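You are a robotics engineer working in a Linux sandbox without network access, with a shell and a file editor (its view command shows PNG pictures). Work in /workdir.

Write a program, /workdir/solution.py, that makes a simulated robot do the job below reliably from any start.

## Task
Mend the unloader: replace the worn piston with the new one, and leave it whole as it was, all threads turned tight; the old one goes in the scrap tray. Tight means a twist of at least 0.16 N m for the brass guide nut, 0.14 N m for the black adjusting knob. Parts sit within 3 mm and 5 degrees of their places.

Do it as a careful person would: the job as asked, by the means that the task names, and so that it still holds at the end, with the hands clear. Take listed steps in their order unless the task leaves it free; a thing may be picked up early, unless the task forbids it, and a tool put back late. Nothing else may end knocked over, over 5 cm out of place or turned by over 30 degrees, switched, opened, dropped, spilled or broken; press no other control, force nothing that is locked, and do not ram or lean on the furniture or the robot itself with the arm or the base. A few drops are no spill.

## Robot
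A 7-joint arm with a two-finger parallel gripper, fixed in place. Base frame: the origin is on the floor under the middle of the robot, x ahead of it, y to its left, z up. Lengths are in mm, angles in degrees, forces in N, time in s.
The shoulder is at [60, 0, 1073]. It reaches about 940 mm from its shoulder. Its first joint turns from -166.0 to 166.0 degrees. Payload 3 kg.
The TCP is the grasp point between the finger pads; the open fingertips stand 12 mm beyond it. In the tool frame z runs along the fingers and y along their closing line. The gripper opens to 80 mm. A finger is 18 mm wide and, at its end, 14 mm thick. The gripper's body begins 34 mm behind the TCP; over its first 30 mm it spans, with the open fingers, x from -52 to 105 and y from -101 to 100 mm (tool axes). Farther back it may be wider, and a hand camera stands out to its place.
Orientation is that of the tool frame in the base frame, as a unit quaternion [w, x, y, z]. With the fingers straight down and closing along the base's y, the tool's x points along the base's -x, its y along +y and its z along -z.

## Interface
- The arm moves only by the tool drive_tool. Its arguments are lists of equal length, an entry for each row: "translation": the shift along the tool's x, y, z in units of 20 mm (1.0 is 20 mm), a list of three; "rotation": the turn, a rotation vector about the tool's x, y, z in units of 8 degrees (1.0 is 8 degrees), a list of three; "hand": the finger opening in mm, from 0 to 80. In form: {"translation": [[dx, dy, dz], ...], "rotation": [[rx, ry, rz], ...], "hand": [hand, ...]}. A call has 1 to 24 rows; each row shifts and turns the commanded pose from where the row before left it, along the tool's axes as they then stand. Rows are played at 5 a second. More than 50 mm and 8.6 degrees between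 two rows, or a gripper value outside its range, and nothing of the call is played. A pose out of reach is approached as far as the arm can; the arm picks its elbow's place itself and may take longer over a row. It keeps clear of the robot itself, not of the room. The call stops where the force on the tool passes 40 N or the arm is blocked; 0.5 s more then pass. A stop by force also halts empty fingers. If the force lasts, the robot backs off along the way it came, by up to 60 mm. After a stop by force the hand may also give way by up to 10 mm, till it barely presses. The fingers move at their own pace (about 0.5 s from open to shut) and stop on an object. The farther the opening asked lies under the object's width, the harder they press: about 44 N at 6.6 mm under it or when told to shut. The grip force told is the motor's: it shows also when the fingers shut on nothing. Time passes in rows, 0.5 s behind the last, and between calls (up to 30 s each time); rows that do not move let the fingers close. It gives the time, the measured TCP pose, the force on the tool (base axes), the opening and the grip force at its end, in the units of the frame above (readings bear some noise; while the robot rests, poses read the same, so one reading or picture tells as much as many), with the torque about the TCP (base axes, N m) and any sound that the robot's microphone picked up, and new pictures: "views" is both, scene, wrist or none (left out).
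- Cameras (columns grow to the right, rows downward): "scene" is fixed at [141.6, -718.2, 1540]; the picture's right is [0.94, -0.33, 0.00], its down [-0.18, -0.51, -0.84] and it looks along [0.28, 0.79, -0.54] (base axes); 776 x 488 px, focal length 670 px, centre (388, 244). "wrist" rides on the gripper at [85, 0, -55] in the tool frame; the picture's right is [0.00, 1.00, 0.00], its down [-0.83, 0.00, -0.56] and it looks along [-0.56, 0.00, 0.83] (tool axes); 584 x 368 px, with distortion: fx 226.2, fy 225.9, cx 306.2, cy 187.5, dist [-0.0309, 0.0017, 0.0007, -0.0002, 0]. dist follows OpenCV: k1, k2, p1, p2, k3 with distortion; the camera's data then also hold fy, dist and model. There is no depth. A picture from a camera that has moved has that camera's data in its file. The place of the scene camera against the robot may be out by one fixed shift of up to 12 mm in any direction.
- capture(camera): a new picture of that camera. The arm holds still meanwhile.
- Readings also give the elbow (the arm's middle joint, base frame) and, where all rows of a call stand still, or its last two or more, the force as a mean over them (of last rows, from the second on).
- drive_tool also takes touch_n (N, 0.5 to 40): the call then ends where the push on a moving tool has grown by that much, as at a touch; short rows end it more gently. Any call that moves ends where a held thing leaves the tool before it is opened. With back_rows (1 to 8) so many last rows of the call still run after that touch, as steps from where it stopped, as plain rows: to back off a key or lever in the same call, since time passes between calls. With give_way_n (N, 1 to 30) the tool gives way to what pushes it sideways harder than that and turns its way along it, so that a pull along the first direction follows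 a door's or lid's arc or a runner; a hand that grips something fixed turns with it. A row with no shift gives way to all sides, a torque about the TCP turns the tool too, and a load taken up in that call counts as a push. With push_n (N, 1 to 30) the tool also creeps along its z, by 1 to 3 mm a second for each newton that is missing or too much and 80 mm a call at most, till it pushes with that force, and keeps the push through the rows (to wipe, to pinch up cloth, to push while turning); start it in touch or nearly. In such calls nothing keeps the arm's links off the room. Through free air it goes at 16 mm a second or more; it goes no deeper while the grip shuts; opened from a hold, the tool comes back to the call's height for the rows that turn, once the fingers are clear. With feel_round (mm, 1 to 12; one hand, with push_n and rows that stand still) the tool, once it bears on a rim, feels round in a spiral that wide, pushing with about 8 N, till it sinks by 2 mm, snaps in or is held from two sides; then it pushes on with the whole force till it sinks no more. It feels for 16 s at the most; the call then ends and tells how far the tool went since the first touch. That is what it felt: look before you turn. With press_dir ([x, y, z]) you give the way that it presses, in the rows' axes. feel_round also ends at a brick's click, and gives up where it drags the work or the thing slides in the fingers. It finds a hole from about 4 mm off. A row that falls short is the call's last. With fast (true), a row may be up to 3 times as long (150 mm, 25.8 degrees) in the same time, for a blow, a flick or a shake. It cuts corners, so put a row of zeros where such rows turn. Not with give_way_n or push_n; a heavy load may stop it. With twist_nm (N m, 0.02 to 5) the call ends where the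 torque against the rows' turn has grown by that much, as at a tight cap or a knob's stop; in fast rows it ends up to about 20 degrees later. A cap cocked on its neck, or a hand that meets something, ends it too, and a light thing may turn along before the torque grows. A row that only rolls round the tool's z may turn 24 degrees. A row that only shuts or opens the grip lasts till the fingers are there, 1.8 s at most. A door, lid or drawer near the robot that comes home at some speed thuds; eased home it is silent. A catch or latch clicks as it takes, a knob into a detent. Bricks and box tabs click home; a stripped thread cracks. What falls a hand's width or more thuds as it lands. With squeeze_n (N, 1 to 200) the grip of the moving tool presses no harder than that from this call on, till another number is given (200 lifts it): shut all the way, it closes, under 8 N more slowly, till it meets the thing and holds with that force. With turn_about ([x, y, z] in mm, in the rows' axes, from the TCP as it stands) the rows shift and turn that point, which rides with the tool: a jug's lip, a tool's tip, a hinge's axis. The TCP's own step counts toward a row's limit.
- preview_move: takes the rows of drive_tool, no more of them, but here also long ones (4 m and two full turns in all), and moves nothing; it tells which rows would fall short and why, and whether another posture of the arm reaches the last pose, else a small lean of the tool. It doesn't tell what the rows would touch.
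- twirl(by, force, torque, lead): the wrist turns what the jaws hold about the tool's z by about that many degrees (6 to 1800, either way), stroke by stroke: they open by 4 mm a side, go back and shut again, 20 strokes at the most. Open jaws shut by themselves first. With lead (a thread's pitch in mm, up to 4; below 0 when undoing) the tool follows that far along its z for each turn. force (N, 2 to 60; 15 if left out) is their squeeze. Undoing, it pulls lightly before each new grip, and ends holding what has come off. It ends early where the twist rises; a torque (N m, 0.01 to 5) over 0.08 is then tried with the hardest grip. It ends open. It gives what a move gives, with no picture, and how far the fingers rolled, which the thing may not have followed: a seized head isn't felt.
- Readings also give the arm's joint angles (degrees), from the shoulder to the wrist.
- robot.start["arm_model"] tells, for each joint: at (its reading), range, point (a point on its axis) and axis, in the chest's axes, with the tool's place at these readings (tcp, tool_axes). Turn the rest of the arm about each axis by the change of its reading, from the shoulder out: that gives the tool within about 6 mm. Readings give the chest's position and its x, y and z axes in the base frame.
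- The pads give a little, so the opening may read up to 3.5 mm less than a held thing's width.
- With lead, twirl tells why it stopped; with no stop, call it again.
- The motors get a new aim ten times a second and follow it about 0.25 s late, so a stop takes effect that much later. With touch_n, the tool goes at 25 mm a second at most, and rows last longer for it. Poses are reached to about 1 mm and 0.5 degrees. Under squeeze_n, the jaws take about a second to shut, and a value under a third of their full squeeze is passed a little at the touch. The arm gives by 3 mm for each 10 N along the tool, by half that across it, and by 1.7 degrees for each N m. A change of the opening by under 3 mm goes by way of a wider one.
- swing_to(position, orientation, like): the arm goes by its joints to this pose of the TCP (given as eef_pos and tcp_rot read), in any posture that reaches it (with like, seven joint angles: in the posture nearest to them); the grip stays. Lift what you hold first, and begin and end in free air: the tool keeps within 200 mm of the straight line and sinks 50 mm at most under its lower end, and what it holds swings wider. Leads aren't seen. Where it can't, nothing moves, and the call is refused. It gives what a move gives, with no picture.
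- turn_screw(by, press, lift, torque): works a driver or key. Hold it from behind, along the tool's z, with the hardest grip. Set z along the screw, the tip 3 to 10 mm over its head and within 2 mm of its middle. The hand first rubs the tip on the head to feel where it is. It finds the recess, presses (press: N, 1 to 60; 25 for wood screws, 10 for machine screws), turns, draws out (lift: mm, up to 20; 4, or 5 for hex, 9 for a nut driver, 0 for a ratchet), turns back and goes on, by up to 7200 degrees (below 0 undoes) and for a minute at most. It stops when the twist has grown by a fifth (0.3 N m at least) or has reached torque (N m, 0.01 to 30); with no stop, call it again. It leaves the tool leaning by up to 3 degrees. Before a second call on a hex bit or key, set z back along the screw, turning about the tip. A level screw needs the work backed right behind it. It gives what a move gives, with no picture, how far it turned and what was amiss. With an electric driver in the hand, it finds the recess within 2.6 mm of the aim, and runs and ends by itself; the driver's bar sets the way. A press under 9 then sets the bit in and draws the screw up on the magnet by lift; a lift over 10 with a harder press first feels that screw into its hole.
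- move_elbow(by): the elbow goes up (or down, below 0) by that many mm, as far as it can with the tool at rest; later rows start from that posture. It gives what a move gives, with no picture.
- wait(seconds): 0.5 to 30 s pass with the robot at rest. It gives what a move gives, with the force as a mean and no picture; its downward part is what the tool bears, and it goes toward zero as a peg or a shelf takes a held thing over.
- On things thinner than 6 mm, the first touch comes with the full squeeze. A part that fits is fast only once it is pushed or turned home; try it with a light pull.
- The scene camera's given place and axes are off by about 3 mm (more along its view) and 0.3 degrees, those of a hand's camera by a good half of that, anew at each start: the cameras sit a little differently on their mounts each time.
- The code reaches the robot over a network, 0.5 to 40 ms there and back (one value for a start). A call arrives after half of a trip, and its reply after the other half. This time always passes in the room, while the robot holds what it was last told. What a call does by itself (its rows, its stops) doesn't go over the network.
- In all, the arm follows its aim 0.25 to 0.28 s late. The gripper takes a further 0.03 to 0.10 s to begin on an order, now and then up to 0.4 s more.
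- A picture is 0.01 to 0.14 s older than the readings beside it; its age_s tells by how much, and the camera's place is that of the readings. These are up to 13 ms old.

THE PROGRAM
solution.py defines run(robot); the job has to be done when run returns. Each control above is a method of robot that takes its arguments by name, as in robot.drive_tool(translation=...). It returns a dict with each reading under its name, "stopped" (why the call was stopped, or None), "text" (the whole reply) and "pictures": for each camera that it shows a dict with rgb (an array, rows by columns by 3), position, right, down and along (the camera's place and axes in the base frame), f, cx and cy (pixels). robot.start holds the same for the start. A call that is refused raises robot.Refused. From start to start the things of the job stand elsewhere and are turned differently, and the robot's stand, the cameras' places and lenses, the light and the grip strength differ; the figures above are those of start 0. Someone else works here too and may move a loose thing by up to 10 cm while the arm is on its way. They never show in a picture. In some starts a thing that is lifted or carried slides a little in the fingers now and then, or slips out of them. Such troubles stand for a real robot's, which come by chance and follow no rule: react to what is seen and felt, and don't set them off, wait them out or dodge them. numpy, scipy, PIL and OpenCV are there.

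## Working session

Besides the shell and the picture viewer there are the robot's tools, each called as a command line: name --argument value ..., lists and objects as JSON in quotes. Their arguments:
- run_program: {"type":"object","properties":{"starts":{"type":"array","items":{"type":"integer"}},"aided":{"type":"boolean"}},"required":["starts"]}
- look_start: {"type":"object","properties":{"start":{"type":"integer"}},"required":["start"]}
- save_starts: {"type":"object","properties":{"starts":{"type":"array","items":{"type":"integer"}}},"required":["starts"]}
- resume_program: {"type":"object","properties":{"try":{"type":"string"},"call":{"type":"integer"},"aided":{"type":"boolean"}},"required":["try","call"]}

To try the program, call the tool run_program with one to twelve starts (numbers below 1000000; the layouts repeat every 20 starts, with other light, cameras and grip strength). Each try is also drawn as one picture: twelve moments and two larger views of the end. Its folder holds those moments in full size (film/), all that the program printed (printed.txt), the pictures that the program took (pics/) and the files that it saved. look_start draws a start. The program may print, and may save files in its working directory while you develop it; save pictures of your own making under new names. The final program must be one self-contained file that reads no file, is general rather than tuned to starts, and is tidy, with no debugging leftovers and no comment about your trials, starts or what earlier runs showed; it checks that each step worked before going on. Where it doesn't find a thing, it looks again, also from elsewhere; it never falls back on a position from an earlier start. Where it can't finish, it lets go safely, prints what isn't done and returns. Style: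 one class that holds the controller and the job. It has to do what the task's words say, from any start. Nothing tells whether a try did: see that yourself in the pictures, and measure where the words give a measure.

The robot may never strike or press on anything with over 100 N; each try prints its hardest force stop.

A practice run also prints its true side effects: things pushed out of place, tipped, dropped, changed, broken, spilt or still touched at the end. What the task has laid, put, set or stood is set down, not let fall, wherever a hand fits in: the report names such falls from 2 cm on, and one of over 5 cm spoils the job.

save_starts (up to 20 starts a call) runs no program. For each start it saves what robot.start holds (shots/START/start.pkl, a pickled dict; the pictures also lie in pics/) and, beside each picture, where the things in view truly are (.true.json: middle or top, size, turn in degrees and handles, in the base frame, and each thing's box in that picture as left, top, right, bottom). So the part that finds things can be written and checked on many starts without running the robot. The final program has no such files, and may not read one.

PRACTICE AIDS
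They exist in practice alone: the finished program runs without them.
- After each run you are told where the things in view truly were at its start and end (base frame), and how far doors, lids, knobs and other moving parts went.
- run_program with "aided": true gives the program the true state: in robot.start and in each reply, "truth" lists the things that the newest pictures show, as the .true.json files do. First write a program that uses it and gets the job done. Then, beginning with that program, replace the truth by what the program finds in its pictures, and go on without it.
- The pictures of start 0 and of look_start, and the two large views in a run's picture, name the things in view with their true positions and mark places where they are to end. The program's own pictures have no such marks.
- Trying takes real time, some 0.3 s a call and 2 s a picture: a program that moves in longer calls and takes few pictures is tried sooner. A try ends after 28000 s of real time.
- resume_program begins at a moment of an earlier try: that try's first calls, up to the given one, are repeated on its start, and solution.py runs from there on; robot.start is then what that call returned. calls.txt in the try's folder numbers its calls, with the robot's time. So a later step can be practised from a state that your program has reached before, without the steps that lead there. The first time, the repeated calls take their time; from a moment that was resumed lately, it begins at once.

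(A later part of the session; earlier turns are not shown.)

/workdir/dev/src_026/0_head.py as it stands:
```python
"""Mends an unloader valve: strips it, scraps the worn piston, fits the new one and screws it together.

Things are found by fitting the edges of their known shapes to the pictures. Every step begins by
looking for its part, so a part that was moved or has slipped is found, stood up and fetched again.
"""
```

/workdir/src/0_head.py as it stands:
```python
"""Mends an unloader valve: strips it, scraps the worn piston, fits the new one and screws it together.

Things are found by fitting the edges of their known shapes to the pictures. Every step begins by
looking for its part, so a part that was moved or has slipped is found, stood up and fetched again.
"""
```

```bash
cd /workdir; cat > dev/sum.sh <<'E'
#!/bin/bash
cd /workdir/runs; for d in $1*; do echo == $d; grep -h "DROP\|PRINT\|study\|Error" $d/log.txt | grep -v slipped | sed 's/^ *[0-9]* *//; s/  */ /g; s/\[[^]]*\] -> ([^)]*)//; s/PRINT Setback://; s/yaw [-0-9.]*//; s/\.[0-9]\( \|\]\)/\1/g' | uniq -c | sed 's/^ *1 //' | cut -c1-120 | head -${2:-16}; done
E
chmod +x dev/sum.sh; dev/sum.sh 027
```

```text
== 027_start308
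DROP spring [-12 -26 178] call 108
study spring  s=0.36 [ -72 -211 10. ] lean 94 hd 19 TRUE [ -71 -210 11] tilt 90  
DROP nut [ -65 -163 189] call 248
study nut  s=0.48 [ -62 -161. 11] lean 1 hd 13 TRUE [ -61 -160 11] tilt 0  [5s]
      2  the hand's way is blocked
DROP new piston [ 18 -175 198] call 312
study new piston  s=0.27 [125. -62 28] lean 90 hd 92 TRUE [ 21 -173 53] tilt 24  [4s]
study new piston  s=0.26 [114 48 10] lean 86 hd -90 TRUE [ 21 -173 53] tilt 24  [5s]
study new piston  s=0.15 [-7 13 31] lean 84 hd 1 TRUE [ 21 -173 53] tilt 24  [7s]
study new piston  s=0.21 [ 18 -170 51] lean 31 hd 94 TRUE [ 21 -173 53] tilt 24  [5s]
 something is in the way of the new piston
 the hand has no room at the new piston
study new piston  s=0.23 [126 59. 26] lean 86 hd 85 TRUE [ 21 -173 53] tilt 24  [4s]
study new piston  s=0.30 [129 -62 28] lean 90 hd 92 TRUE [ 21 -173 53] tilt 24  [4s]
 something is in the way of the new piston
 the hand has no room at the new piston
== 027_start309
DROP spring [ -0 -1. 162] call 107
DROP new piston [ 4 -44 198] call 219
study new piston  s=0.37 [ 61 -107 9] lean 95 hd -44 TRUE [ 61. -107 10] tilt 95  [5s]
     30  there is no room to set the new piston down
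PRINT Not done: fit the new piston; fit the nut; fit the spring; fit the collar; fit the knob; see that the worn piston 
== 027_start310
DROP new piston [ 19 -176 198] call 207
study new piston  s=0.27 [ -19 -187 24] lean 89 hd 177 TRUE [ -16 -187 24] tilt 90  [5s]
study new piston  s=0.22 [112 44 12] lean 83 hd -91 TRUE [ -16 -187 24] tilt 90  [5s]
study new piston  s=0.20 [ -7 -16 27] lean 85 hd -0 TRUE [ -16 -187 24] tilt 90  [6s]
study new piston  s=0.17 [ -0 -182 10] lean 85 hd 179 TRUE [ -16 -187 24] tilt 90  [5s]
     26  there is no room to set the new piston down
PRINT Not done: fit the new piston; fit the nut; fit the spring; fit the collar; fit the knob; see that the worn piston 
== 027_start311
DROP knob [-119 -0 189] call 71
study knob  s=0.35 [-121 4. 39] lean 1 hd 23 TRUE [-121 4 39] tilt 0  [5s]
DROP spring [ -52 -106 175] call 132
study spring  s=0.51 [-47 -94 14] lean 1 hd 91 TRUE [-47 -94 14] tilt 0  
DROP nut [ -68 -159 188] call 200
study nut  s=0.47 [ -65 -155 11] lean 2 hd -51 TRUE [ -66 -155 11] tilt 0  [5s]
 the hand's way is blocked
DROP new piston [ 12 -116 197] call 267
study new piston  s=0.30 [ 110 -133 14] lean 88 hd -82 TRUE [ 109 -132 10] tilt 95  [5s]
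study new piston  s=0.46 [-130 -233 9] lean 95 hd 46 TRUE [-131. -233 10] tilt 95  [5s]
DROP spring [-48. -94 76] call 494
PRINT The unloader is mended.
== 027_start312
DROP collar [ -8 -12 174] call 89
study spring  s=0.50 [-121 -279. 14] lean 3 hd 92 TRUE [-122 -277 14] tilt 0  
DROP worn piston [-34 82 200] call 215
study worn piston  s=0.17 [-174. 7 9] lean 95 hd -119 TRUE [-173 8 10] tilt 95  [5s]
study worn piston  s=0.15 [ 0 -0 47] lean 178 hd 178 TRUE [-173 8 10] tilt 95  [11s]
study worn piston  s=0.14 [ 0 0 46] lean 178 hd 178 TRUE [-173 8 10] tilt 95  [6s]
study worn piston  s=0.07 [ 28 -195 42] lean 28 hd -34 TRUE [-173 8 10] tilt 95  [4s]
 the worn piston is not to be seen
study worn piston  s=0.18 [-174 7 10. ] lean 95 hd -119 TRUE [-173 8 10] tilt 95  [5s]
study worn piston  s=0.16 [-2 0 47] lean 176 hd -180 TRUE [-173 8 10] tilt 95  [9s]
study worn piston  s=0.15 [ 0 1 47. ] lean 178 hd 179 TRUE [-173 8 10] tilt 95  [7s]
study worn piston  s=0.05 [ 28 -196 43] lean 28 hd -33 TRUE [-173 8 10] tilt 95  [4s]
      3  something is in the way of the worn piston
 the worn piston is no longer where it was
      2  something is in the way of the worn piston
      2  the worn piston is no longer where it was
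== 027_start313
DROP knob [-56 -0 226] call 69
study knob  s=0.07 [-267 -189 28] lean 86 hd -180 TRUE [-307 9 -682] tilt 180  [5s]
study knob  s=0.08 [-265 8 43. ] lean 94 hd -16 TRUE [-307 9 -682] tilt 180  [5s]
study knob  s=0.24 [ 1 -3 23] lean 83 hd 0 TRUE [-307 9 -682] tilt 180  [17s]
study knob  s=0.06 [ 19 -195 18] lean 98 hd -88 TRUE [-307 9 -682] tilt 180  [5s]
 the hand has no room at the knob
study knob  s=0.08 [-265 14 51] lean 90 hd -16 TRUE [-307 9 -682] tilt 180  [5s]
study knob  s=0.09 [-265 112 51] lean 90 hd -24 TRUE [-307 9 -682] tilt 180  [5s]
study knob  s=0.24 [ 0 -1 26] lean 83 hd 0 TRUE [-307 9 -682] tilt 180  [17s]
study knob  s=0.07 [ 20 -193 26] lean 84 hd 180 TRUE [-307 9 -682] tilt 180  [5s]
 the hand has no room at the knob
study knob  s=0.06 [-267 -192 28] lean 86 hd -180 TRUE [-307 9 -682] tilt 180  [5s]
study knob  s=0.08 [-265 10 48] lean 94 hd -18 TRUE [-307 9 -682] tilt 180  [5s]
study knob  s=0.20 [ 0 -5. 22] lean 86 hd -3 TRUE [-307 9 -682] tilt 180  [17s]
study knob  s=0.07 [ 20 -189 19] lean 86 hd 178 TRUE [-307 9 -682] tilt 180  [5s]
 the hand has no room at the knob
```

```bash
cd /workdir; ls; cat dev/build.sh; wc -l src/*
```

```text
__pycache__
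dev
pics
runs
shots
solution.py
src
start0
#!/bin/sh
# usage: dev/build.sh [extra dev files...]
cd /workdir; cat src/0_head.py src/a_geom.py src/b_shapes.py src/c_hand.py src/d_job.py "$@" > solution.py; python -m py_compile solution.py; wc -l solution.py
    5 src/0_head.py
  351 src/a_geom.py
  144 src/b_shapes.py
   56 src/c_hand.py
  583 src/d_job.py
 1139 total
```

```bash
cd /workdir; cat src/0_head.py src/a_geom.py src/b_shapes.py
```

```text
"""Mends an unloader valve: strips it, scraps the worn piston, fits the new one and screws it together.

Things are found by fitting the edges of their known shapes to the pictures. Every step begins by
looking for its part, so a part that was moved or has slipped is found, stood up and fetched again.
"""
import itertools
from types import SimpleNamespace as Record

import cv2
import numpy as np
from scipy.spatial.transform import Rotation

UP = np.array([0.0, 0.0, 1.0])


# ---------------------------------------------------------------- poses (4 x 4, mm and degrees)

def frame(position=(0, 0, 0), yaw=0.0, lean=0.0, spin=0.0):
    """A pose whose z axis leans from the upright toward the heading `yaw`."""
    pose = np.eye(4)
    pose[:3, :3] = Rotation.from_euler("ZYZ", [yaw, lean, spin], degrees=True).as_matrix()
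    pose[:3, 3] = position
    return pose


def nudged(pose, step):
    """The pose shifted by step[:3] and turned about its origin by the rotation vector step[3:]."""
    pose = pose.copy()
    pose[:3, 3] += step[:3]
    pose[:3, :3] = Rotation.from_rotvec(step[3:], degrees=True).as_matrix() @ pose[:3, :3]
    return pose


def outward(pose, points):
    return np.asarray(points, float) @ pose[:3, :3].T + pose[:3, 3]


def inward(pose, points):
    return (np.asarray(points, float) - pose[:3, 3]) @ pose[:3, :3]


def unit(vectors):
    return vectors / (np.linalg.norm(vectors, axis=-1, keepdims=True) + 1e-12)


def heading(vector):
    return float(np.degrees(np.arctan2(vector[1], vector[0])))


def leaning(pose):
    return float(np.degrees(np.arccos(np.clip(pose[2, 2], -1, 1))))


def swung(pose, direction):
    """The pose turned by the shortest way, of less than a right angle, till its z axis has that direction."""
    normal = np.cross(pose[:3, 2], unit(direction))
    return nudged(pose, [0, 0, 0, *(unit(normal) * np.degrees(np.arcsin(np.linalg.norm(normal))))])


def settled(pose):
    """The pose tipped to stand or to lie, whichever is nearer."""
    return swung(pose, pose[:3, 2] * (UP if abs(pose[2, 2]) > 0.7 else 1 - UP))


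def wrapped(angle, period=360):
    return (angle + period / 2) % period - period / 2


def lattice(*axes):
    return np.array(list(itertools.product(*axes)), float)


# ---------------------------------------------------------------- shapes, as the edges they show

def polygon(radius, sides=24, x=0.0, y=0.0):
    angles = np.arange(sides) * 2 * np.pi / sides
    return np.c_[x + radius * np.cos(angles), y + radius * np.sin(angles)]


def oblong(x0, x1, y0, y1):
    return np.array([[x0, y0], [x1, y0], [x1, y1], [x0, y1]], float)


def line(corners, face=UP, wall=0, spacing=4):
    """Edge samples (point, tangent, two face normals) along a line drawn on a face."""
    corners = np.array(corners, float)
    edges = []
    for a, b in zip(corners, corners[1:]):
        count = int(np.ceil(np.linalg.norm(b - a) / spacing))
        along = unit(b - a)
        for share in (np.arange(count) + 0.5) / count:
            edges.append([a + share * (b - a), along, face * np.ones(3), wall * np.cross(along, UP)])
    return Record(edges=np.array(edges), limb=np.zeros(len(edges), bool), hulls=[], corners=corners)


def rim(corners, z, face=UP, wall=1):
    """A level loop. With wall=0 it is a mark on the face; with face=0, a band round the wall."""
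    return line([[x, y, z] for x, y in (*corners, corners[0])], face, wall)


def prism(corners, z0, z1):
    """A convex upright prism: its two rims, its limbs, and the half spaces that bound it."""
    sides = np.roll(corners, -1, axis=0) - corners
    normals = unit(np.c_[sides[:, 1], -sides[:, 0], np.zeros(len(sides))])
    hull = np.r_[np.c_[normals, (normals[:, :2] * corners).sum(1)], [[0, 0, 1, z1], [0, 0, -1, -z0]]]
    count = int(np.ceil((z1 - z0) / 4))
    edges = [[[*corner, z0 + (z1 - z0) * (i + 0.5) / count], UP, before, after]
             for corner, before, after in zip(corners, np.roll(normals, 1, axis=0), normals)
             for i in range(count)]
    limbs = Record(edges=np.array(edges), limb=np.ones(len(edges), bool), hulls=[hull],
                   corners=np.zeros((0, 3)))
    return joined(limbs, rim(corners, z0, -UP), rim(corners, z1))


def joined(*shapes, screens=()):
    """One shape out of several. Screens hide what lies behind them but show no edges."""
    return Record(edges=np.concatenate([shape.edges for shape in shapes]),
                  limb=np.concatenate([shape.limb for shape in shapes]),
                  corners=np.concatenate([shape.corners for shape in shapes]),
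                  hulls=[hull for shape in (*shapes, *screens) for hull in shape.hulls])


def clear_of(points, things, margin):
    """Whether the points keep the margin from all of the (shape, pose) things."""
    return all((inward(pose, points) @ hull[:, :3].T - hull[:, 3]).max(1).min() > margin
               for shape, pose in things for hull in shape.hulls)


# ---------------------------------------------------------------- pictures

DIRECTIONS = 12


def camera_of(picture):
    return np.r_[np.column_stack([picture[key] for key in ("right", "down", "along", "position")]), [[0, 0, 0, 1]]]


def make_view(picture, camera, screens=()):
    """A picture as brightness, yellowness and redness, with its camera and what hides things."""
    rgb = cv2.GaussianBlur(np.asarray(picture["rgb"], np.float32), (0, 0), 0.7)
    rgb /= np.median(rgb[::4, ::4], axis=(0, 1)) + 1
    colour = rgb @ np.array([[1 / 3, 1 / 3, 1 / 3], [0.5, 0.5, -1], [1, -1, 0]], np.float32).T
    lens = (picture["f"], picture.get("fy", picture["f"]), picture["cx"], picture["cy"],
            *picture.get("dist", np.zeros(5)))
    return Record(colour=colour, camera=camera, lens=lens, screens=list(screens), heeded=True, maps={})


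def project(view, points):
    fx, fy, cx, cy, k1, k2, p1, p2, k3 = view.lens
    seen = inward(view.camera, points)
    x, y = np.moveaxis(np.clip(seen[..., :2] / np.maximum(seen[..., 2:], 1), -2, 2), -1, 0)
    r = x * x + y * y
    bulge = 1 + r * (k1 + r * (k2 + r * k3))
    return np.stack([cx - 0.5 + fx * (x * bulge + 2 * p1 * x * y + p2 * (r + 2 * x * x)),
                     cy - 0.5 + fy * (y * bulge + p1 * (r + 2 * y * y) + 2 * p2 * x * y)], -1)


def framed(view, pixels):
    return ((pixels > 2) & (pixels < np.array(view.colour.shape[1::-1]) - 3)).all(-1)


def sample(image, pixels):
    """The image's values at a two-dimensional array of pixels."""
    return cv2.remap(image, pixels.astype(np.float32), None, cv2.INTER_CUBIC,
                     borderMode=cv2.BORDER_REPLICATE)


def hidden(view, points, screens):
    """Which of the points lie behind one of the (shape, pose) screens."""
    behind = np.zeros(len(points), bool)
    for shape, pose in screens:
        start, eye = inward(pose, points), inward(pose, view.camera[:3, 3])
        for hull in shape.hulls:
            gap = hull[:, 3] - 0.1 - start @ hull[:, :3].T
            rate = (eye - start) @ hull[:, :3].T + 1e-9
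            enters = np.where(rate < 0, gap / rate, 0).max(1)
            leaves = np.where(rate > 0, gap / rate, 1).min(1)
            behind |= enters < leaves
    return behind


def facing(view, shape, pose):
    """Indices of the shape's edge samples that are turned toward the camera."""
    sight = inward(pose, view.camera[:3, 3]) - shape.edges[:, :1]
    first, second = (shape.edges[:, 2:] * sight).sum(2).T > 0
    return np.flatnonzero(np.where(shape.limb, first ^ second, first | second))


def outline(view, shape, pose, screens=()):
    """Indices of the shape's edge samples that the view shows, their pixels and normals."""
    shown = facing(view, shape, pose)
    points, tangents = shape.edges[shown, 0], shape.edges[shown, 1]
    placed = outward(pose, points)
    pixels = project(view, placed)
    along = unit(project(view, outward(pose, points + 0.1 * tangents)) - pixels)
    free = framed(view, pixels) & ~hidden(view, placed, [(shape, pose), *view.screens, *screens])
    return shown[free], pixels[free], along[free, ::-1] * [1, -1]


def nearest_edges(view, pixels, normals, reach):
    """How far along each normal the likeliest edge of the picture lies, and how clear it is."""
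    steps = np.arange(-2 * reach - 1, 2 * reach + 1.01, 0.5)
    line = pixels[:, None] + steps[:, None] * normals[:, None]
    aside = (normals[:, ::-1] * [1, -1])[:, None]
    left, middle, right = (sample(view.colour, line + side * aside) for side in (-1, 0, 1))
    profile = (left + 2 * middle + right) / 4
    slope = np.linalg.norm(profile[:, 2:] - profile[:, :-2], axis=2)
    skew = np.linalg.norm(right - left, axis=2)[:, 2:-2] / 2
    before, here, after = slope[:, :-2], slope[:, 1:-1], slope[:, 2:]
    strength = np.maximum(here - skew, 0) * ((here >= before) & (here > after))
    clarity = strength ** 2 / (strength ** 2 + 0.03 ** 2)
    shift = steps[2:-2] + 0.25 * (after - before) / np.maximum(2 * here - before - after, 1e-6)
    merit = clarity * strength ** 0.3 * np.exp(-0.5 * (steps[2:-2] / reach) ** 2)
    best = np.arange(len(pixels)), merit.argmax(1)
    return np.clip(shift[best], steps[0], steps[-1]), clarity[best]


def align(arrange, spread, reaches=(4, 3, 2, 1.5, 1, 1)):
    """Finds the parameters at which the edges of arrange(parameters) meet those of the pictures.

    arrange gives a list of (view, shape, pose, screens); spread is each parameter's likely size.
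    Also gives the share of the outline that the pictures bear out.
    """
    spread = np.asarray(spread, float)
    values, match = np.zeros(len(spread)), 0.0
    for reach in reaches:
        varied = [arrange(values + step) for step in 0.01 * np.eye(len(values))]
        found = []
        for i, (view, shape, pose, screens) in enumerate(arrange(values)):
            shown, pixels, normals = outline(view, shape, pose, screens)
            if len(shown) >= 8:
                moved = [project(case[i][0], outward(case[i][2], case[i][1].edges[shown, 0])) for case in varied]
                slopes = ((np.array(moved) - pixels) * normals).sum(2).T / 0.01
                found.append((slopes, *nearest_edges(view, pixels, normals, reach)))
        if not found:
            return values, 0.0
        slopes, shifts, clarity = (np.concatenate(column) for column in zip(*found))
        step = np.zeros(len(values))
        for width in (1.5 * reach, reach, 0.6 * reach):
            weights = clarity / (1 + ((shifts - slopes @ step) / width) ** 2) ** 2
            normal = (slopes.T * weights) @ slopes + np.diag(4 / spread ** 2)
            step = np.linalg.solve(normal, (slopes.T * weights) @ shifts - 4 * values / spread ** 2)
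        values = values + step
        match = float(np.mean(clarity * np.exp(-0.5 * (shifts - slopes @ step) ** 2)))
    return values, match


def edge_maps(view, slack):
    """For each direction of an edge's normal: how plainly such an edge passes near each pixel."""
    if slack not in view.maps:
        gx, gy = (cv2.Sobel(view.colour, -1, *order) / 8 for order in ((1, 0), (0, 1)))
        angles = np.arange(DIRECTIONS, dtype=np.float32) * np.float32(np.pi / DIRECTIONS)
        slopes = np.array([np.linalg.norm(gx * np.cos(a) + gy * np.sin(a), axis=2) for a in angles])
        ridges = np.maximum(slopes - np.roll(slopes, DIRECTIONS // 2, axis=0), 0) ** 2
        ridges /= cv2.dilate(slopes.max(0), np.ones((3, 3))) ** 2 + 0.03 ** 2
        disc = cv2.getStructuringElement(cv2.MORPH_ELLIPSE, (2 * slack + 1,) * 2)
        maps = np.array([cv2.blur(cv2.dilate(ridge, disc), (3, 3)) for ridge in ridges])
        view.maps[slack] = maps - 0.7 * maps.mean(0)
    return view.maps[slack]


def tinted(view, tint):
    """Mask of the heeded pixels whose brightness, yellowness and redness lie within the tint's bounds."""
    if tint not in view.maps:
        shade = view.colour.copy()
        shade[..., 1:] /= shade[..., :1] + 0.05
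        low, high = np.transpose(tint)
        view.maps[tint] = ((shade > low) & (shade < high)).all(2) & view.heeded
    return view.maps[tint]


def scan(view, shape, pose, shifts, slack, screens=()):
    """How well the view's edges and colours support the shape at each of the shifts from the pose."""
    shown, _, normals = outline(view, shape, pose, screens)
    if len(shown) < 15:
        return np.zeros(len(shifts))
    some = slice(None, None, len(shown) // 100 + 1)
    points = shape.edges[shown[some], 0]
    inner = (points - shape.middle) * [0.8, 0.8, 0.95] + shape.middle
    angles = np.arctan2(normals[some, 1], normals[some, 0])
    bins = np.round(angles * DIRECTIONS / np.pi).astype(int) % DIRECTIONS
    pixels = project(view, outward(pose, [points, inner])[:, None] + shifts[:, None])
    inside = framed(view, pixels)
    x, y = np.moveaxis(np.round(pixels * inside[..., None]).astype(int), -1, 0)
    values = [edge_maps(view, slack)[bins, y[0], x[0]], tinted(view, shape.tint)[y[1], x[1]]]
    edges, tint = (values * inside).mean(2)
    return edges * np.minimum(1, tint / 0.4) * min(1, len(shown) / len(facing(view, shape, pose)) / 0.45)


def best_first(entries):
    return sorted(entries, key=lambda entry: -entry[0])


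def ranked(views, shape, poses, shifts, slack, screens=()):
    """(support, pose) for each pose at its best shift, best first."""
    found = []
    for pose in poses:
        support = np.mean([scan(view, shape, pose, shifts, slack, screens) for view in views], 0)
        found.append((support.max(), nudged(pose, [*shifts[support.argmax()], 0, 0, 0])))
    return best_first(found)


def around(radius, step):
    steps = np.arange(-radius, radius + step / 2, step)
    return lattice(steps, steps, [0])


def refine(views, shape, pose, spread, screens=(), axes=np.eye(3)):
    """The pose fitted to the views, and its match.

    spread tells how far it may shift along and turn about each of the axes, and spin about its own.
    """
    free = np.flatnonzero(spread)
    middle = frame(shape.middle)

    def posed(values):
        step = np.zeros(7)
        step[free] = values
        moved = nudged(pose @ middle, np.r_[axes @ step[:3], axes @ step[3:6]])
        return moved @ frame(-shape.middle, step[6])

    values, match = align(lambda values: [(view, shape, posed(values), screens) for view in views],
                          np.take(spread, free))
    return posed(values), match


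def search(views, shape, postures, screens):
    """(support, pose) of the shape's likeliest places on the whole bench, best first."""
    shifts, likely = around(30, 3), []
    for view in views:
        mask, found = cv2.blur(tinted(view, shape.tint).astype(np.float32), (15, 15)), []
        for tile in lattice(range(-240, 241, 60), range(-480, 361, 60), [0]):
            here = []
            for pose in frame(tile) @ np.array(postures):
                pixels = project(view, outward(pose, 10 * UP) + shifts)
                marked = framed(view, pixels) & (sample(mask, pixels[None])[0] > 0.1)
                if marked.any():
                    here += ranked([view], shape, [pose], shifts[marked], 1, screens)
            found += best_first(fit for fit in here if clear_of(outward(fit[1], [shape.middle]), screens, -5))[:2]
        likely += best_first(found)[:6]
    fitted = [refine(views, shape, pose, [8, 8, 0, 2, 2, 10, 0], screens)[0] for _, pose in likely]
    return ranked(views, shape, fitted, around(0, 1), 1, screens)


def changes(view, earlier):
    """The view, heeding only what differs from an earlier one from about the same place."""
    now, then, near = cv2.blur(view.colour, (3, 3)), cv2.blur(earlier.colour, (3, 3)), np.ones((5, 5))
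    excess = np.maximum(now - cv2.dilate(then, near), cv2.erode(then, near) - now)
    return Record(**{**vars(view), "heeded": excess.max(2) > 0.08, "maps": {}})


def cluttered(view, spots):
    """Which spots of the bench the view shows to have something on them."""
    contrast = cv2.morphologyEx(cv2.blur(view.colour, (3, 3)), cv2.MORPH_GRADIENT, np.ones((5, 5)))
    pixels = project(view, np.asarray(spots)[:, None] + around(30, 2))
    return (np.linalg.norm(sample(contrast, pixels), axis=2) > 0.2).any(1)


# ---------------------------------------------------------------- the things (z from each one's foot)

def thing(shape, tint, **facts):
    low, high = shape.corners.min(0), shape.corners.max(0)
    return Record(**vars(shape), middle=(low + high) / 2, tint=tint, **facts)


def ring(radius, hole, z0, z1):
    return joined(prism(polygon(radius), z0, z1), rim(polygon(hole, 16), z1, wall=0),
                  rim(polygon(hole, 16), z0, -UP, wall=0))


def knob_shape():
    lobes = polygon(1, 32) * (25.9 + 1.5 * np.cos(np.arange(32) * np.pi / 2))[:, None]
    head = prism(lobes, 52, 76.3)
    head.hulls = prism(polygon(26.9, 8), 52, 76.3).hulls
    head.edges = head.edges[head.edges[:, 0, 2] > 52]
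    head.limb = np.ones(len(head.edges), bool)
    bands = [rim(polygon(24), z, face=0) for z in (7.5, 12.6)]
    return joined(prism(polygon(23.7), 0, 54), head, *bands, rim(polygon(19.5), 0, -UP, wall=0))


def valve_shape():
    bolts = [rim(polygon(6, 12, x, y), 11.5) for x, y in lattice((-41.1, 41.1), (-51, 51))]
    body = [prism(oblong(-51, 51, -61, 61), 0, 7), prism(oblong(-30, 30, -28, 28), 0, 30),
            prism(oblong(-22, 22, -24, 24), 0, 55), prism(oblong(-14, 14, -50, 50), 20, 48),
            prism(polygon(19), 0, 71)]
    return joined(rim(oblong(-51.6, 51.6, -61.8, 61.8), 7.2), *bolts,
                  rim(oblong(-50.9, -36.4, -38.3, 38.3), 7.2, wall=0), screens=body)


def tray_shape():
    walls = [oblong(-68, -64, -58, 58), oblong(64, 68, -58, 58), oblong(-68, 68, -58, -54), oblong(-68, 68, 54, 58)]
    tray = prism(oblong(-68.5, 68.5, -58.3, 58.3), 0, 30)
    tray.hulls = joined(*[prism(wall, 0, 30) for wall in walls]).hulls
    return tray


def leaflet_shape():
    border = line([[0, -210, 320], [0, -210, 0], [0, 210, 0], [0, 210, 320]], np.array([-1, 0, 0]))
    return joined(border, screens=[prism(oblong(0, 150, -210, 210), -100, 320)])


def nut_shape():
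    return joined(prism(polygon(17.4, 6), 9, 22.6), prism(polygon(11.8), 0.3, 9.5),
                  rim(polygon(6.5, 16), 22.6, wall=0), rim(polygon(6.5, 16), 0.3, -UP, wall=0))


def finger_shape():
    lines = ([[-9, 17.5, -23.8], [-9, 8.05, -5.95], [9, 8.05, -5.95]],
             [[9, 9.4, -5], [9, 9.4, 9.5], [9, 14.4, 9.5], [9, 14.4, -5]],
             [[9, 16.6, -7.1], [9, 27, -23]])
    return joined(*[line(corners, np.array([1, 0, -1]), spacing=1.5) for corners in lines])


def part(shape, tint, seat, length, grip, squeeze, waists, ends, flats=0, reversible=False):
    """A loose part. In the valve its foot is at the height `seat`, and it is held `grip` above its foot.

    Once fallen, it is taken across one of its `waists` or between two `ends`, each given as its height
    on the part, its width, and how far the grasp point stays short of the part's axis.
    A threaded part has a flat every `flats` degrees, and one faces the fingers at the yaw `flat_yaw`.
    """
    shape = Record(**{**vars(shape), "corners": np.r_[shape.corners, [0 * UP, length * UP]]})
    return thing(shape, tint, seat=frame(seat * UP), grip=grip, squeeze=squeeze, width=waists[0][1], waists=waists,
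                 ends=ends, flats=flats, flat_yaw=flats / 2 - 90, reversible=reversible)


def piston(tint):
    shape = joined(prism(polygon(12.1), 0.6, 20.7), prism(polygon(6, 16), 20.7, 90.5))
    return part(shape, tint, seat=40, length=92, grip=74, squeeze=40,
                waists=[(64, 12, 0), (82, 12, 0), (36, 12, 0), (11, 24, 9)], ends=[(11, 21, 18)])


ANY = (-9, 9)
WHITE = ((1.1, 9), (-0.25, 0.05), (-0.2, 0.02))
PAPER = ((1.1, 9), (-0.25, 0.15), (-0.2, 0.1))
BLACK = ((0, 0.8), (-0.4, -0.03), (-0.2, 0.1))
STEEL = ((0.9, 9), (-0.25, 0.1), (-0.3, 0.1))
BROWN = ((0, 1.3), (-0.08, 0.35), (0.06, 0.5))
BRASS = (ANY, (0.14, 9), (0.03, 0.4))
SLATE = (ANY, (-0.6, -0.1), (-9, -0.08))
BLUE = (ANY, (-9, -0.5), ANY)
RED = (ANY, ANY, (0.5, 9))

FINGER = finger_shape()
FINGER_BULK = joined(prism(oblong(-10, 10, 0, 16), -9, 10.5), prism(oblong(-11, 11, 8, 24), -18, -6),
                     prism(oblong(-12, 12, 12, 28), -45, -14))
THINGS = {
    "valve": thing(valve_shape(), SLATE),
    "leaflet": thing(leaflet_shape(), PAPER),
    "tray": thing(tray_shape(), RED),
    "holder": thing(joined(prism(oblong(-26, 26, -26, 26), 0, 18), rim(polygon(13.3), 18, wall=0)), WHITE),
    "knob": part(knob_shape(), BLACK, seat=62, length=79, grip=66, squeeze=35,
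                 waists=[(66, 51, 0), (30, 47, 0)], ends=[], flats=45),
    "collar": part(ring(12.6, 6.8, 0.6, 10.5), WHITE, seat=117, length=11, grip=15, squeeze=25,
                   waists=[(6, 25, 0)], ends=[(5.5, 11, 9)], reversible=True),
    "spring": part(ring(11, 8, 2, 26.7), BLUE, seat=89, length=28, grip=17, squeeze=25,
                   waists=[(18, 22, 0)], ends=[(14, 28, 10)], reversible=True),
    "nut": part(nut_shape(), BRASS, seat=66, length=23, grip=29, squeeze=35,
                waists=[(17, 30, 0)], ends=[(11.5, 23, 7)], flats=60),
    "worn piston": piston(BROWN),
    "new piston": piston(STEEL),
}
VALVE, KNOB = THINGS["valve"], THINGS["knob"]


def rested(shape, pose):
    """The pose shifted so that the shape rests on the bench with its middle over the origin."""
    x, y, _ = outward(pose, shape.middle)
    return frame([-x, -y, -outward(pose, shape.corners)[:, 2].min()]) @ pose


def postures(shape, slopes=(90,)):
    """The ways in which a part can stand on the bench, or lie with its axis at one of the slopes."""
    leans = (0,) if shape.reversible else (0, 180)
    standing = [frame(yaw=yaw, lean=lean) for lean in leans for yaw in range(0, shape.flats or 1, 15)]
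    lying = [frame(yaw=yaw, lean=slope, spin=shape.flats / 2)
             for yaw in range(0, 180 * len(leans), 10) for slope in slopes]
    return [rested(shape, pose) for pose in standing + lying]


def on_valve(shape, pose):
    return np.hypot(*pose[:2, 3]) < 5 and leaning(pose) < 10 and pose[2, 3] < shape.seat[2, 3] + 10


def spot_valve(view, heights):
    """(support, pose) of the plate with the knob over it, tried at each blue patch and bench height."""
    density = cv2.GaussianBlur(tinted(view, VALVE.tint).astype(np.float32), (0, 0), 14)
    rows, columns = np.nonzero((density == cv2.dilate(density, np.ones((31, 31)))) & (density > 0.08))
    fx, fy, cx, cy = view.lens[:4]
    eye = view.camera[:3, 3]
    found = []
    for i in np.argsort(-density[rows, columns])[:16]:
        ray = view.camera[:3, :3] @ [(columns[i] - cx) / fx, (rows[i] - cy) / fy, 1]
        poses = [frame(eye + ray * (z - eye[2]) / min(ray[2], -0.1), yaw)
                 for z in heights for yaw in range(-45, 46, 15)]
        for _, pose in ranked([view], VALVE, poses, around(54, 6), 2)[:2]:
            pose, _ = refine([view], VALVE, pose, [30, 30, 30, 0, 0, 10, 0], [(KNOB, pose @ KNOB.seat)])
            below = scan(view, VALVE, pose, around(0, 1), 1, [(KNOB, pose @ KNOB.seat)])[0]
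            above = ranked([view], KNOB, [pose @ KNOB.seat], around(3, 3), 1)[0][0]
            found.append((below * min(1, 0.3 + above / 0.25), pose))
    return max(found, key=lambda entry: entry[0], default=(0, None))
```

```bash
cd /workdir; cat src/c_hand.py; sed -n 1,300p src/d_job.py
```

```text
# ---------------------------------------------------------------- the hand

def hand_pose(station):
    """The tool's pose at a station: x, y, z, yaw, and a tilt that lifts the camera."""
    return frame(station[:3], station[3], 180 + station[4])


def station_of(pose):
    yaw = wrapped(heading(pose[:3, 1]) - 160) + 70
    return np.array([*pose[:3, 3], yaw, np.degrees(np.arcsin(pose[2, 0]))])


def raised(station, height):
    return np.add(station, [0, 0, height, 0, 0])


def path(start, goal, pace, rate):
    """Tool poses from one station to another, at most `pace` mm and `rate` degrees apart."""
    way = np.subtract(goal, start)
    count = int(max(np.linalg.norm(way[:3]) / pace, np.linalg.norm(way[3:]) / rate)) + 2
    return np.array([hand_pose(station) for station in np.linspace(start, goal, count)])


def rows_along(poses, opening):
    steps = np.linalg.inv(poses[:-1]) @ poses[1:]
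    turns = Rotation.from_matrix(steps[:, :3, :3]).as_rotvec(degrees=True)
    return dict(translation=(steps[:, :3, 3] / 20).round(6).tolist(), rotation=(turns / 8).round(6).tolist(),
                hand=[float(opening)] * len(steps))


def cloud(*spans, spacing=9):
    return lattice(*[np.linspace(low, high, (high - low) // spacing + 2) for low, high in spans])


FINGER_POINTS = np.concatenate([cloud((-9, 9), (0, 14), (-7, 12)), cloud((-10, 10), (8, 27), (-34, -18))])
BODY_POINTS = np.concatenate([
    cloud((-21, 21), (-101, 101), (-50, -34)), cloud((-32, 32), (-101, 101), (-100, -60), spacing=14),
    cloud((-54, -30), (-30, 30), (-80, -41)), cloud((78, 100), (-15, 15), (-60, -44)),
    cloud((30, 115), (-15, 15), (-90, -60)), cloud((-60, 60), (-60, 60), (-300, -110), spacing=24)])


def hand_points(opening):
    finger = FINGER_POINTS + [0, opening / 2, 0]
    return np.concatenate([finger, finger * [1, -1, 1], BODY_POINTS])


def squared(grasp, height):
    """A part's pose in the tool's frame once the fingers, closing at that height on it, have centred it
    and turned it square to them."""
    axis = grasp[:3, 2]
    by_its_ends = abs(axis[1]) > 0.7
    pose = swung(grasp @ frame(height * UP), axis * ([0, 1, 0] if by_its_ends else [1, 0, 1]))
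    pose[1, 3] = 0
    return pose @ frame(-height * UP)


# ---------------------------------------------------------------- the job

SHOULDER, EASY_REACH = (60, 0, 1073), 770
BENCH_HEIGHTS = range(560, 961, 50)
OVERVIEW = (-90, -40, 280, 0, 0)
LOOKOUTS = ((-130, -40, 250, 0, 0), (-130, -260, 250, 0, 0), (50, -80, 230, 90, 0),
            (0, 20, 230, 170, 0), (-130, 150, 250, 0, 0))
BENCH_SPOTS = lattice((-120, -150), range(-340, 121, 20), [0])
TRAY_SPOTS = lattice((0, -25, 25), (0, -20, 20), [4])
FEELING = np.concatenate([[[0, 0]], polygon(1, 6), polygon(2, 10), polygon(3, 12)])
THREAD_ANGLE, THREAD_DEPTH = 1080, 4.5
STIFF_NM, TIGHT_NM = 0.25, 0.4
SLIGHT_TILT = 20
ATTEMPTS = 16


class UnloaderRepair:
    """Drives the arm and mends the valve. A step that goes wrong raises RuntimeError and is tried again.

    Once the valve is found, all places are in its frame: the origin is on the bench under its
    axis, and x points away from its label.
    """

    def __init__(self, robot):
        self.robot = robot
        self.reply = robot.start
        self.origin = np.eye(4)
        self.aim = self.tool
        self.mount = np.linalg.inv(self.tool) @ camera_of(robot.start["pictures"]["wrist"])
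        self.opening = 80
        self.held = None
        self.grasp = np.eye(4)
        self.places = {}
        self.first_views = []
        self.spots = BENCH_SPOTS
        self.failed_stations = []
        self.engaged = {"knob": THREAD_ANGLE, "nut": THREAD_ANGLE}
        self.stroke_starts = {}
        self.fitted = set()

    # ------------------------------------------------------------ moving

    @property
    def tool(self):
        w, x, y, z = self.reply["tcp_rot"]
        pose = frame(self.reply["eef_pos"])
        pose[:3, :3] = Rotation.from_quat([x, y, z, w]).as_matrix()
        return np.linalg.inv(self.origin) @ pose

    @property
    def station(self):
        return station_of(self.aim)

    def rebase(self, pose):
        self.origin = self.origin @ pose
        self.aim = np.linalg.inv(pose) @ self.aim

    def drive(self, poses, **options):
        """Plays tool poses as rows, and tells whether all were played. Notices when the held part is lost."""
        self.reply = self.robot.drive_tool(**rows_along(np.array([self.aim, *poses]), self.opening), **options)
        fell_short = "out of reach" in self.reply["text"]
        if fell_short or "now the measured one" in self.reply["text"]:
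            self.aim = self.tool
        else:
            self.track_aim(poses[-1], height_known=not self.reply["stopped"] and "push_n" not in options)
        if self.held and (self.reply["finger_force"] < 3 or self.reply["gripper_width"] < 5):
            name, self.held = self.held, None
            self.reply = self.robot.wait(seconds=3)
            raise RuntimeError(f"the {name} slipped out of the fingers")
        return not (self.reply["stopped"] or fell_short)

    def track_aim(self, asked, height_known):
        """Keeps track of the commanded pose, which the readings only scatter round."""
        give = np.array(self.reply["force"]) @ self.origin[:3, :3] * [0.15, 0.15, 0.3]
        turn = Rotation.from_matrix(self.tool[:3, :3] @ asked[:3, :3].T).as_rotvec(degrees=True)
        error = np.r_[self.tool[:3, 3] - give - asked[:3, 3], turn]
        scatter = abs(error) < [6, 6, 6 * height_known, 1.5, 1.5, 1.5]
        self.aim = nudged(asked, np.where(scatter, error.clip(-1.5, 1.5) * np.repeat([0.12, 0.05], 3), error))

    def move(self, goal, pace=40, rate=8, **options):
        """Goes straight to a station, and tells whether it got there."""
        poses = path(self.station, goal, pace, rate)
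        return all(self.drive(batch, **options) for batch in np.array_split(poses, (len(poses) + 23) // 24))

    def load_points(self):
        """The hand and what it holds, in the tool's frame."""
        if not self.held:
            return hand_points(self.opening)
        shape = THINGS[self.held]
        return np.r_[hand_points(shape.width + 20), outward(self.grasp, shape.corners)]

    def route(self, goal):
        """The stations that lead to above a goal: up over everything on the bench, and upright across."""
        ends = np.array([self.station, goal], float)
        skyline = max([94] + [outward(pose, shape.corners)[:, 2].max() for shape, pose in self.others("leaflet")])
        tilts = np.linspace(min(*ends[:, 4], 0), max(*ends[:, 4], 0), 7)
        hang = max(-outward(hand_pose([0, 0, 0, 0, tilt]), self.load_points())[:, 2].min() for tilt in tilts)
        ends[:, 2] = np.maximum(ends[:, 2], skyline + hang + (28 if self.held else 12))
        return [ends[0], *[end * [1, 1, 1, 1, 0] for end in ends if abs(end[4]) > SLIGHT_TILT], ends[1]]

    def reaches(self, goal):
        stations = [self.station, *self.route(goal), goal]
        poses = np.concatenate([path(*leg, 200, 40)[1:] for leg in zip(stations, stations[1:])])
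        return "short" not in self.robot.preview_move(**rows_along(np.r_[[self.aim], poses], self.opening))["text"]

    def travel(self, goal):
        """Goes to above a station. Far from the valve, where the heights are not known, it feels its way."""
        top, *onward = self.route(goal)
        gently = dict(pace=5, touch_n=10)
        remote = max(np.hypot(*top[:2]), np.hypot(*goal[:2])) > 370
        rising = gently if self.held or remote else dict(pace=25)
        crossing = gently if remote else dict(pace=15 if self.held else 40)
        if top[2] > self.station[2] + 2 and not self.move(top, **rising):
            raise RuntimeError("the hand is caught on its way up")
        if not all(self.move(station, **crossing) for station in onward):
            raise RuntimeError("the hand's way is blocked")

    def lower(self, goal, creep=8):
        """Comes down to a station, the last `creep` mm slowly, till it touches. Gives the height left."""
        if self.station[2] < goal[2] + creep or self.move(raised(goal, creep), pace=5, touch_n=4):
            self.move(goal, pace=1.5, touch_n=4)
        return self.tool[2, 3] - goal[2]

    def open_fingers(self, opening):
        self.held, self.opening = None, min(opening, 80)
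        self.drive([self.aim])

    def close_fingers(self, name, width):
        self.opening = 0
        self.drive([self.aim] * 2, squeeze_n=THINGS[name].squeeze)
        if abs(self.reply["gripper_width"] - width) > 6:
            self.places.pop(name)
            raise RuntimeError(f"the fingers missed the {name}")

    # ------------------------------------------------------------ looking

    def look(self):
        self.drive([self.aim], views="wrist")
        finger = frame([0, self.reply["gripper_width"] / 2, 0])
        screens = [(FINGER_BULK, self.tool @ np.diag([1, side, 1, 1]) @ finger) for side in (1, -1)]
        return make_view(self.reply["pictures"]["wrist"], self.tool @ self.mount, screens)

    def look_from(self, station):
        """Looks with open fingers from above a station, or from as near to it as the arm reaches."""
        arm = station[:2] - inward(self.origin, SHOULDER)[:2]
        self.travel([*(station[:2] - unit(arm) * max(np.linalg.norm(arm) - EASY_REACH, 0)), *station[2:]])
        if not self.held and self.opening < 80:
            self.open_fingers(80)
        return self.look()

    def others(self, name):
        """(shape, pose) of what is known to stand on the bench, but for the named thing."""
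        return [(THINGS[other], pose) for other, pose in self.places.items() if other not in (name, self.held)]

    def room_views(self):
        scene = self.robot.start["pictures"]["scene"]
        height = self.station[2]
        yield make_view(scene, camera_of(scene))
        for y in (400, 200, 0, -200, -400):
            yield self.look_from([350, y, height, 0, 0])

    def find_valve(self):
        for view in self.room_views():
            support, pose = spot_valve(view, BENCH_HEIGHTS)
            if support > 0.2:
                x, y, z = outward(pose, OVERVIEW[:3])
                view = self.look_from([x, y, max(z, self.station[2]), heading(pose[:, 0]), 0])
                support, pose = spot_valve(view, pose[2, 3] + np.array([-50, 0, 50]))
                if support > 0.35:
                    self.rebase(pose)
                    self.places = {name: THINGS[name].seat for name in ("knob", "collar", "spring", "nut", "worn piston")}
                    self.places["valve"] = np.eye(4)
                    return True
        raise RuntimeError("the valve is not to be seen")

    def calibrate(self):
        """Fits the valve's place and the camera's seat on the hand together, to views from all round."""
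        stations = [OVERVIEW] + [(0, 0, 178, yaw, 0) for yaw in (-22.5, 67.5, 157.5)]
        views = [self.look_from(station) for station in stations]

        def arrange(values):
            valve = frame(values[:3], values[3])
            knob = valve @ KNOB.seat @ frame(yaw=values[4])
            items = []
            for view in views:
                seated = Record(**{**vars(view), "camera": view.camera @ nudged(np.eye(4), values[5:]), "screens": []})
                items += [(seated, VALVE, valve, [(KNOB, knob), *view.screens]), (seated, KNOB, knob, view.screens)]
                items += [(seated, FINGER, pose, []) for _, pose in view.screens]
            return items

        values, match = align(arrange, [10, 10, 10, 5, 10, 3, 3, 5, 0.3, 0.3, 0.3], (6, 5, 4, 3, 2, 2, 1.5, 1, 1))
        self.rebase(frame(values[:3], values[3]))
        self.mount = self.mount @ nudged(np.eye(4), values[5:])
        return match > 0.6

    def survey(self):
        """Notes how the bench looks before any part is on it, and finds what stands there."""
        self.first_views = [self.look_from(station) for station in LOOKOUTS]
        slopes = [frame([130, 0, 0], yaw, 35) for yaw in range(-20, 21, 2)]
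        shifts = lattice(range(-70, 71, 3), range(-200, 201, 5), [0])
        support, pose = ranked(self.first_views[:1], THINGS["leaflet"], slopes, shifts, 2)[0]
        if support > 0.3:
            self.places["leaflet"] = pose
        self.places["tray"] = next(self.candidates("tray"))
        for pose in self.candidates("holder"):
            if self.sight("new piston", pose @ frame(4 * UP), self.look_from([*pose[:3, 3], 0, 0])):
                self.places["holder"] = pose
                return True

    def candidates(self, name):
        """The poses at which the tray or the holder seems to stand, from one lookout after another."""
        shape, turns = THINGS[name], [frame(yaw=yaw) for yaw in range(0, 180, 6)]
        for station in LOOKOUTS:
            view = self.look_from(station)
            yield from (pose for support, pose in search([view], shape, turns, self.others(name)) if support > 0.38)
        raise RuntimeError(f"the {name} is not to be seen")

    def sight(self, name, pose, view):
        """Tells whether the view shows the thing near that pose, and if so notes its exact place."""
        shape, screens, stacked = THINGS[name], self.others(name), on_valve(THINGS[name], pose)
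        spins = [pose @ frame(yaw=spin) for spin in ((0, 15, 30, -15) if name in self.engaged else (0,))]
        if stacked:
            shifts, spread = lattice([0], [0], np.arange(-3, 9) + shape.seat[2, 3] - pose[2, 3]), [0.1, 0.1, 3]
        else:
            shifts, spread = around(12, 1.5), [4, 4, 0]
        _, pose = ranked([view], shape, spins, shifts, 1, screens)[0]
        pose, _ = refine([view], shape, pose, [*spread, 0, 0, 10, 0], screens)
        support = scan(view, shape, pose, around(0, 1), 1, screens)[0]
        mirror_like = stacked and shape.tint is STEEL
        if support < (0.1 if mirror_like else 0.22):
            return False
        self.places[name] = pose
        return True

    def locate(self, name):
        """Finds a part: where it was last, on the valve, or else wherever it has gone."""
        shape = THINGS[name]
        for yaw, pose in itertools.product((0, 60), (self.places.pop(name, shape.seat), shape.seat)):
            if self.sight(name, pose, self.look_from([*outward(pose, shape.middle), yaw, 0])):
                return self.places[name]
        support, pose = 0, None
        for point in self.glimpses(name):
            support, pose = best_first([(support, pose), self.study(name, point)])[0]
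            if support > 0.3:
                break
        if support < 0.17:
            raise RuntimeError(f"the {name} is not to be seen")
        if shape.reversible and pose[:3, 2] @ [1, 0.5, 2] < 0:
            pose = pose @ frame(2 * shape.middle, lean=180)
        if leaning(pose) < 6:
            pose = frame(outward(pose, shape.middle) - shape.middle, heading(pose[:, 0]))
        self.places[name] = pose
        return pose

    def glimpses(self, name):
        """Where a lost part may be: at the two likeliest changes of the bench, on the valve or in the holder."""
        shape, points = THINGS[name], []
        views = [changes(self.look_from(station), earlier) for station, earlier in zip(LOOKOUTS, self.first_views)]
        for _, pose in search(views, shape, postures(shape), self.others(name)):
            point = outward(pose, shape.middle)[:2]
            if all(np.linalg.norm(point - other) > 30 for other in points):
                points.append(point)
        return points[:2] + [self.places[fixture][:2, 3] for fixture in ("valve", "holder")]

    def study(self, name, point):
        """(support, pose) for how a part stands, lies or leans near a point, as seen from three sides."""
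        shape, screens, (x, y) = THINGS[name], self.others(name), point
        views = [self.look_from([min(x, 90), y, 0, yaw, 0]) for yaw in (130, 45, -40)]
        poses = frame([x, y, 0]) @ postures(shape, (30, 60, 90, 120))
        shifts = lattice(range(-20, 21, 4), range(-20, 21, 4), range(0, 140 if np.hypot(x, y) < 30 else 25, 6))
        fits = [refine(views, shape, pose, [5, 5, 5, 20, 20, 20, 20], screens)[0]
                for _, pose in ranked(views, shape, poses, shifts, 2, screens)[:12]]
        return ranked(views, shape, fits, around(0, 1), 1, screens)[0]

    def has_slid(self, view):
        """Tells whether the held part has moved in the fingers, and if so notes how it is held now."""
        shape, axes, expected = THINGS[self.held], self.tool[:3, :3], self.tool @ self.grasp
        leanings = [self.tool @ frame(lean=lean) @ self.grasp for lean in range(-12, 13, 2)]
        shifts = lattice(range(-3, 4), [0], range(-3, 15)) @ axes.T
        starts = [expected] + [pose for _, pose in ranked([view], shape, leanings, shifts, 1)[:3]]
        fits = [refine([view], shape, start, [2, 0.3, 3, 0, 4, 0, 0], axes=axes) for start in starts]
        pose, match = max(fits, key=lambda fit: fit[1] - 0.015 * np.linalg.norm((fit[0] - expected)[:3, 3]))
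        if match < 0.4 or (abs((pose - expected)[:3, 3] @ axes) < [1.8, 1.8, 3]).all():
            return False
        self.grasp = np.linalg.inv(self.tool) @ pose
        return True

    # ------------------------------------------------------------ picking up and setting down

    def has_room(self, station, points, things, margin):
        """Whether the hand, filling these points, can work at a station where it has not failed before.

        A steep tilt has to keep the wrist over the open bench, and must not fold it toward the robot.
        """
        fold = hand_pose(station)[:2, 2] @ unit(station[:2] - inward(self.origin, SHOULDER)[:2])
        if abs(station[4]) > SLIGHT_TILT and (fold > 0.15 or points[:, 0].max() > 150 or points[:, 1].min() < -440):
            return False
        untried = all(np.linalg.norm(station - other) > 25 for other in self.failed_stations)
```

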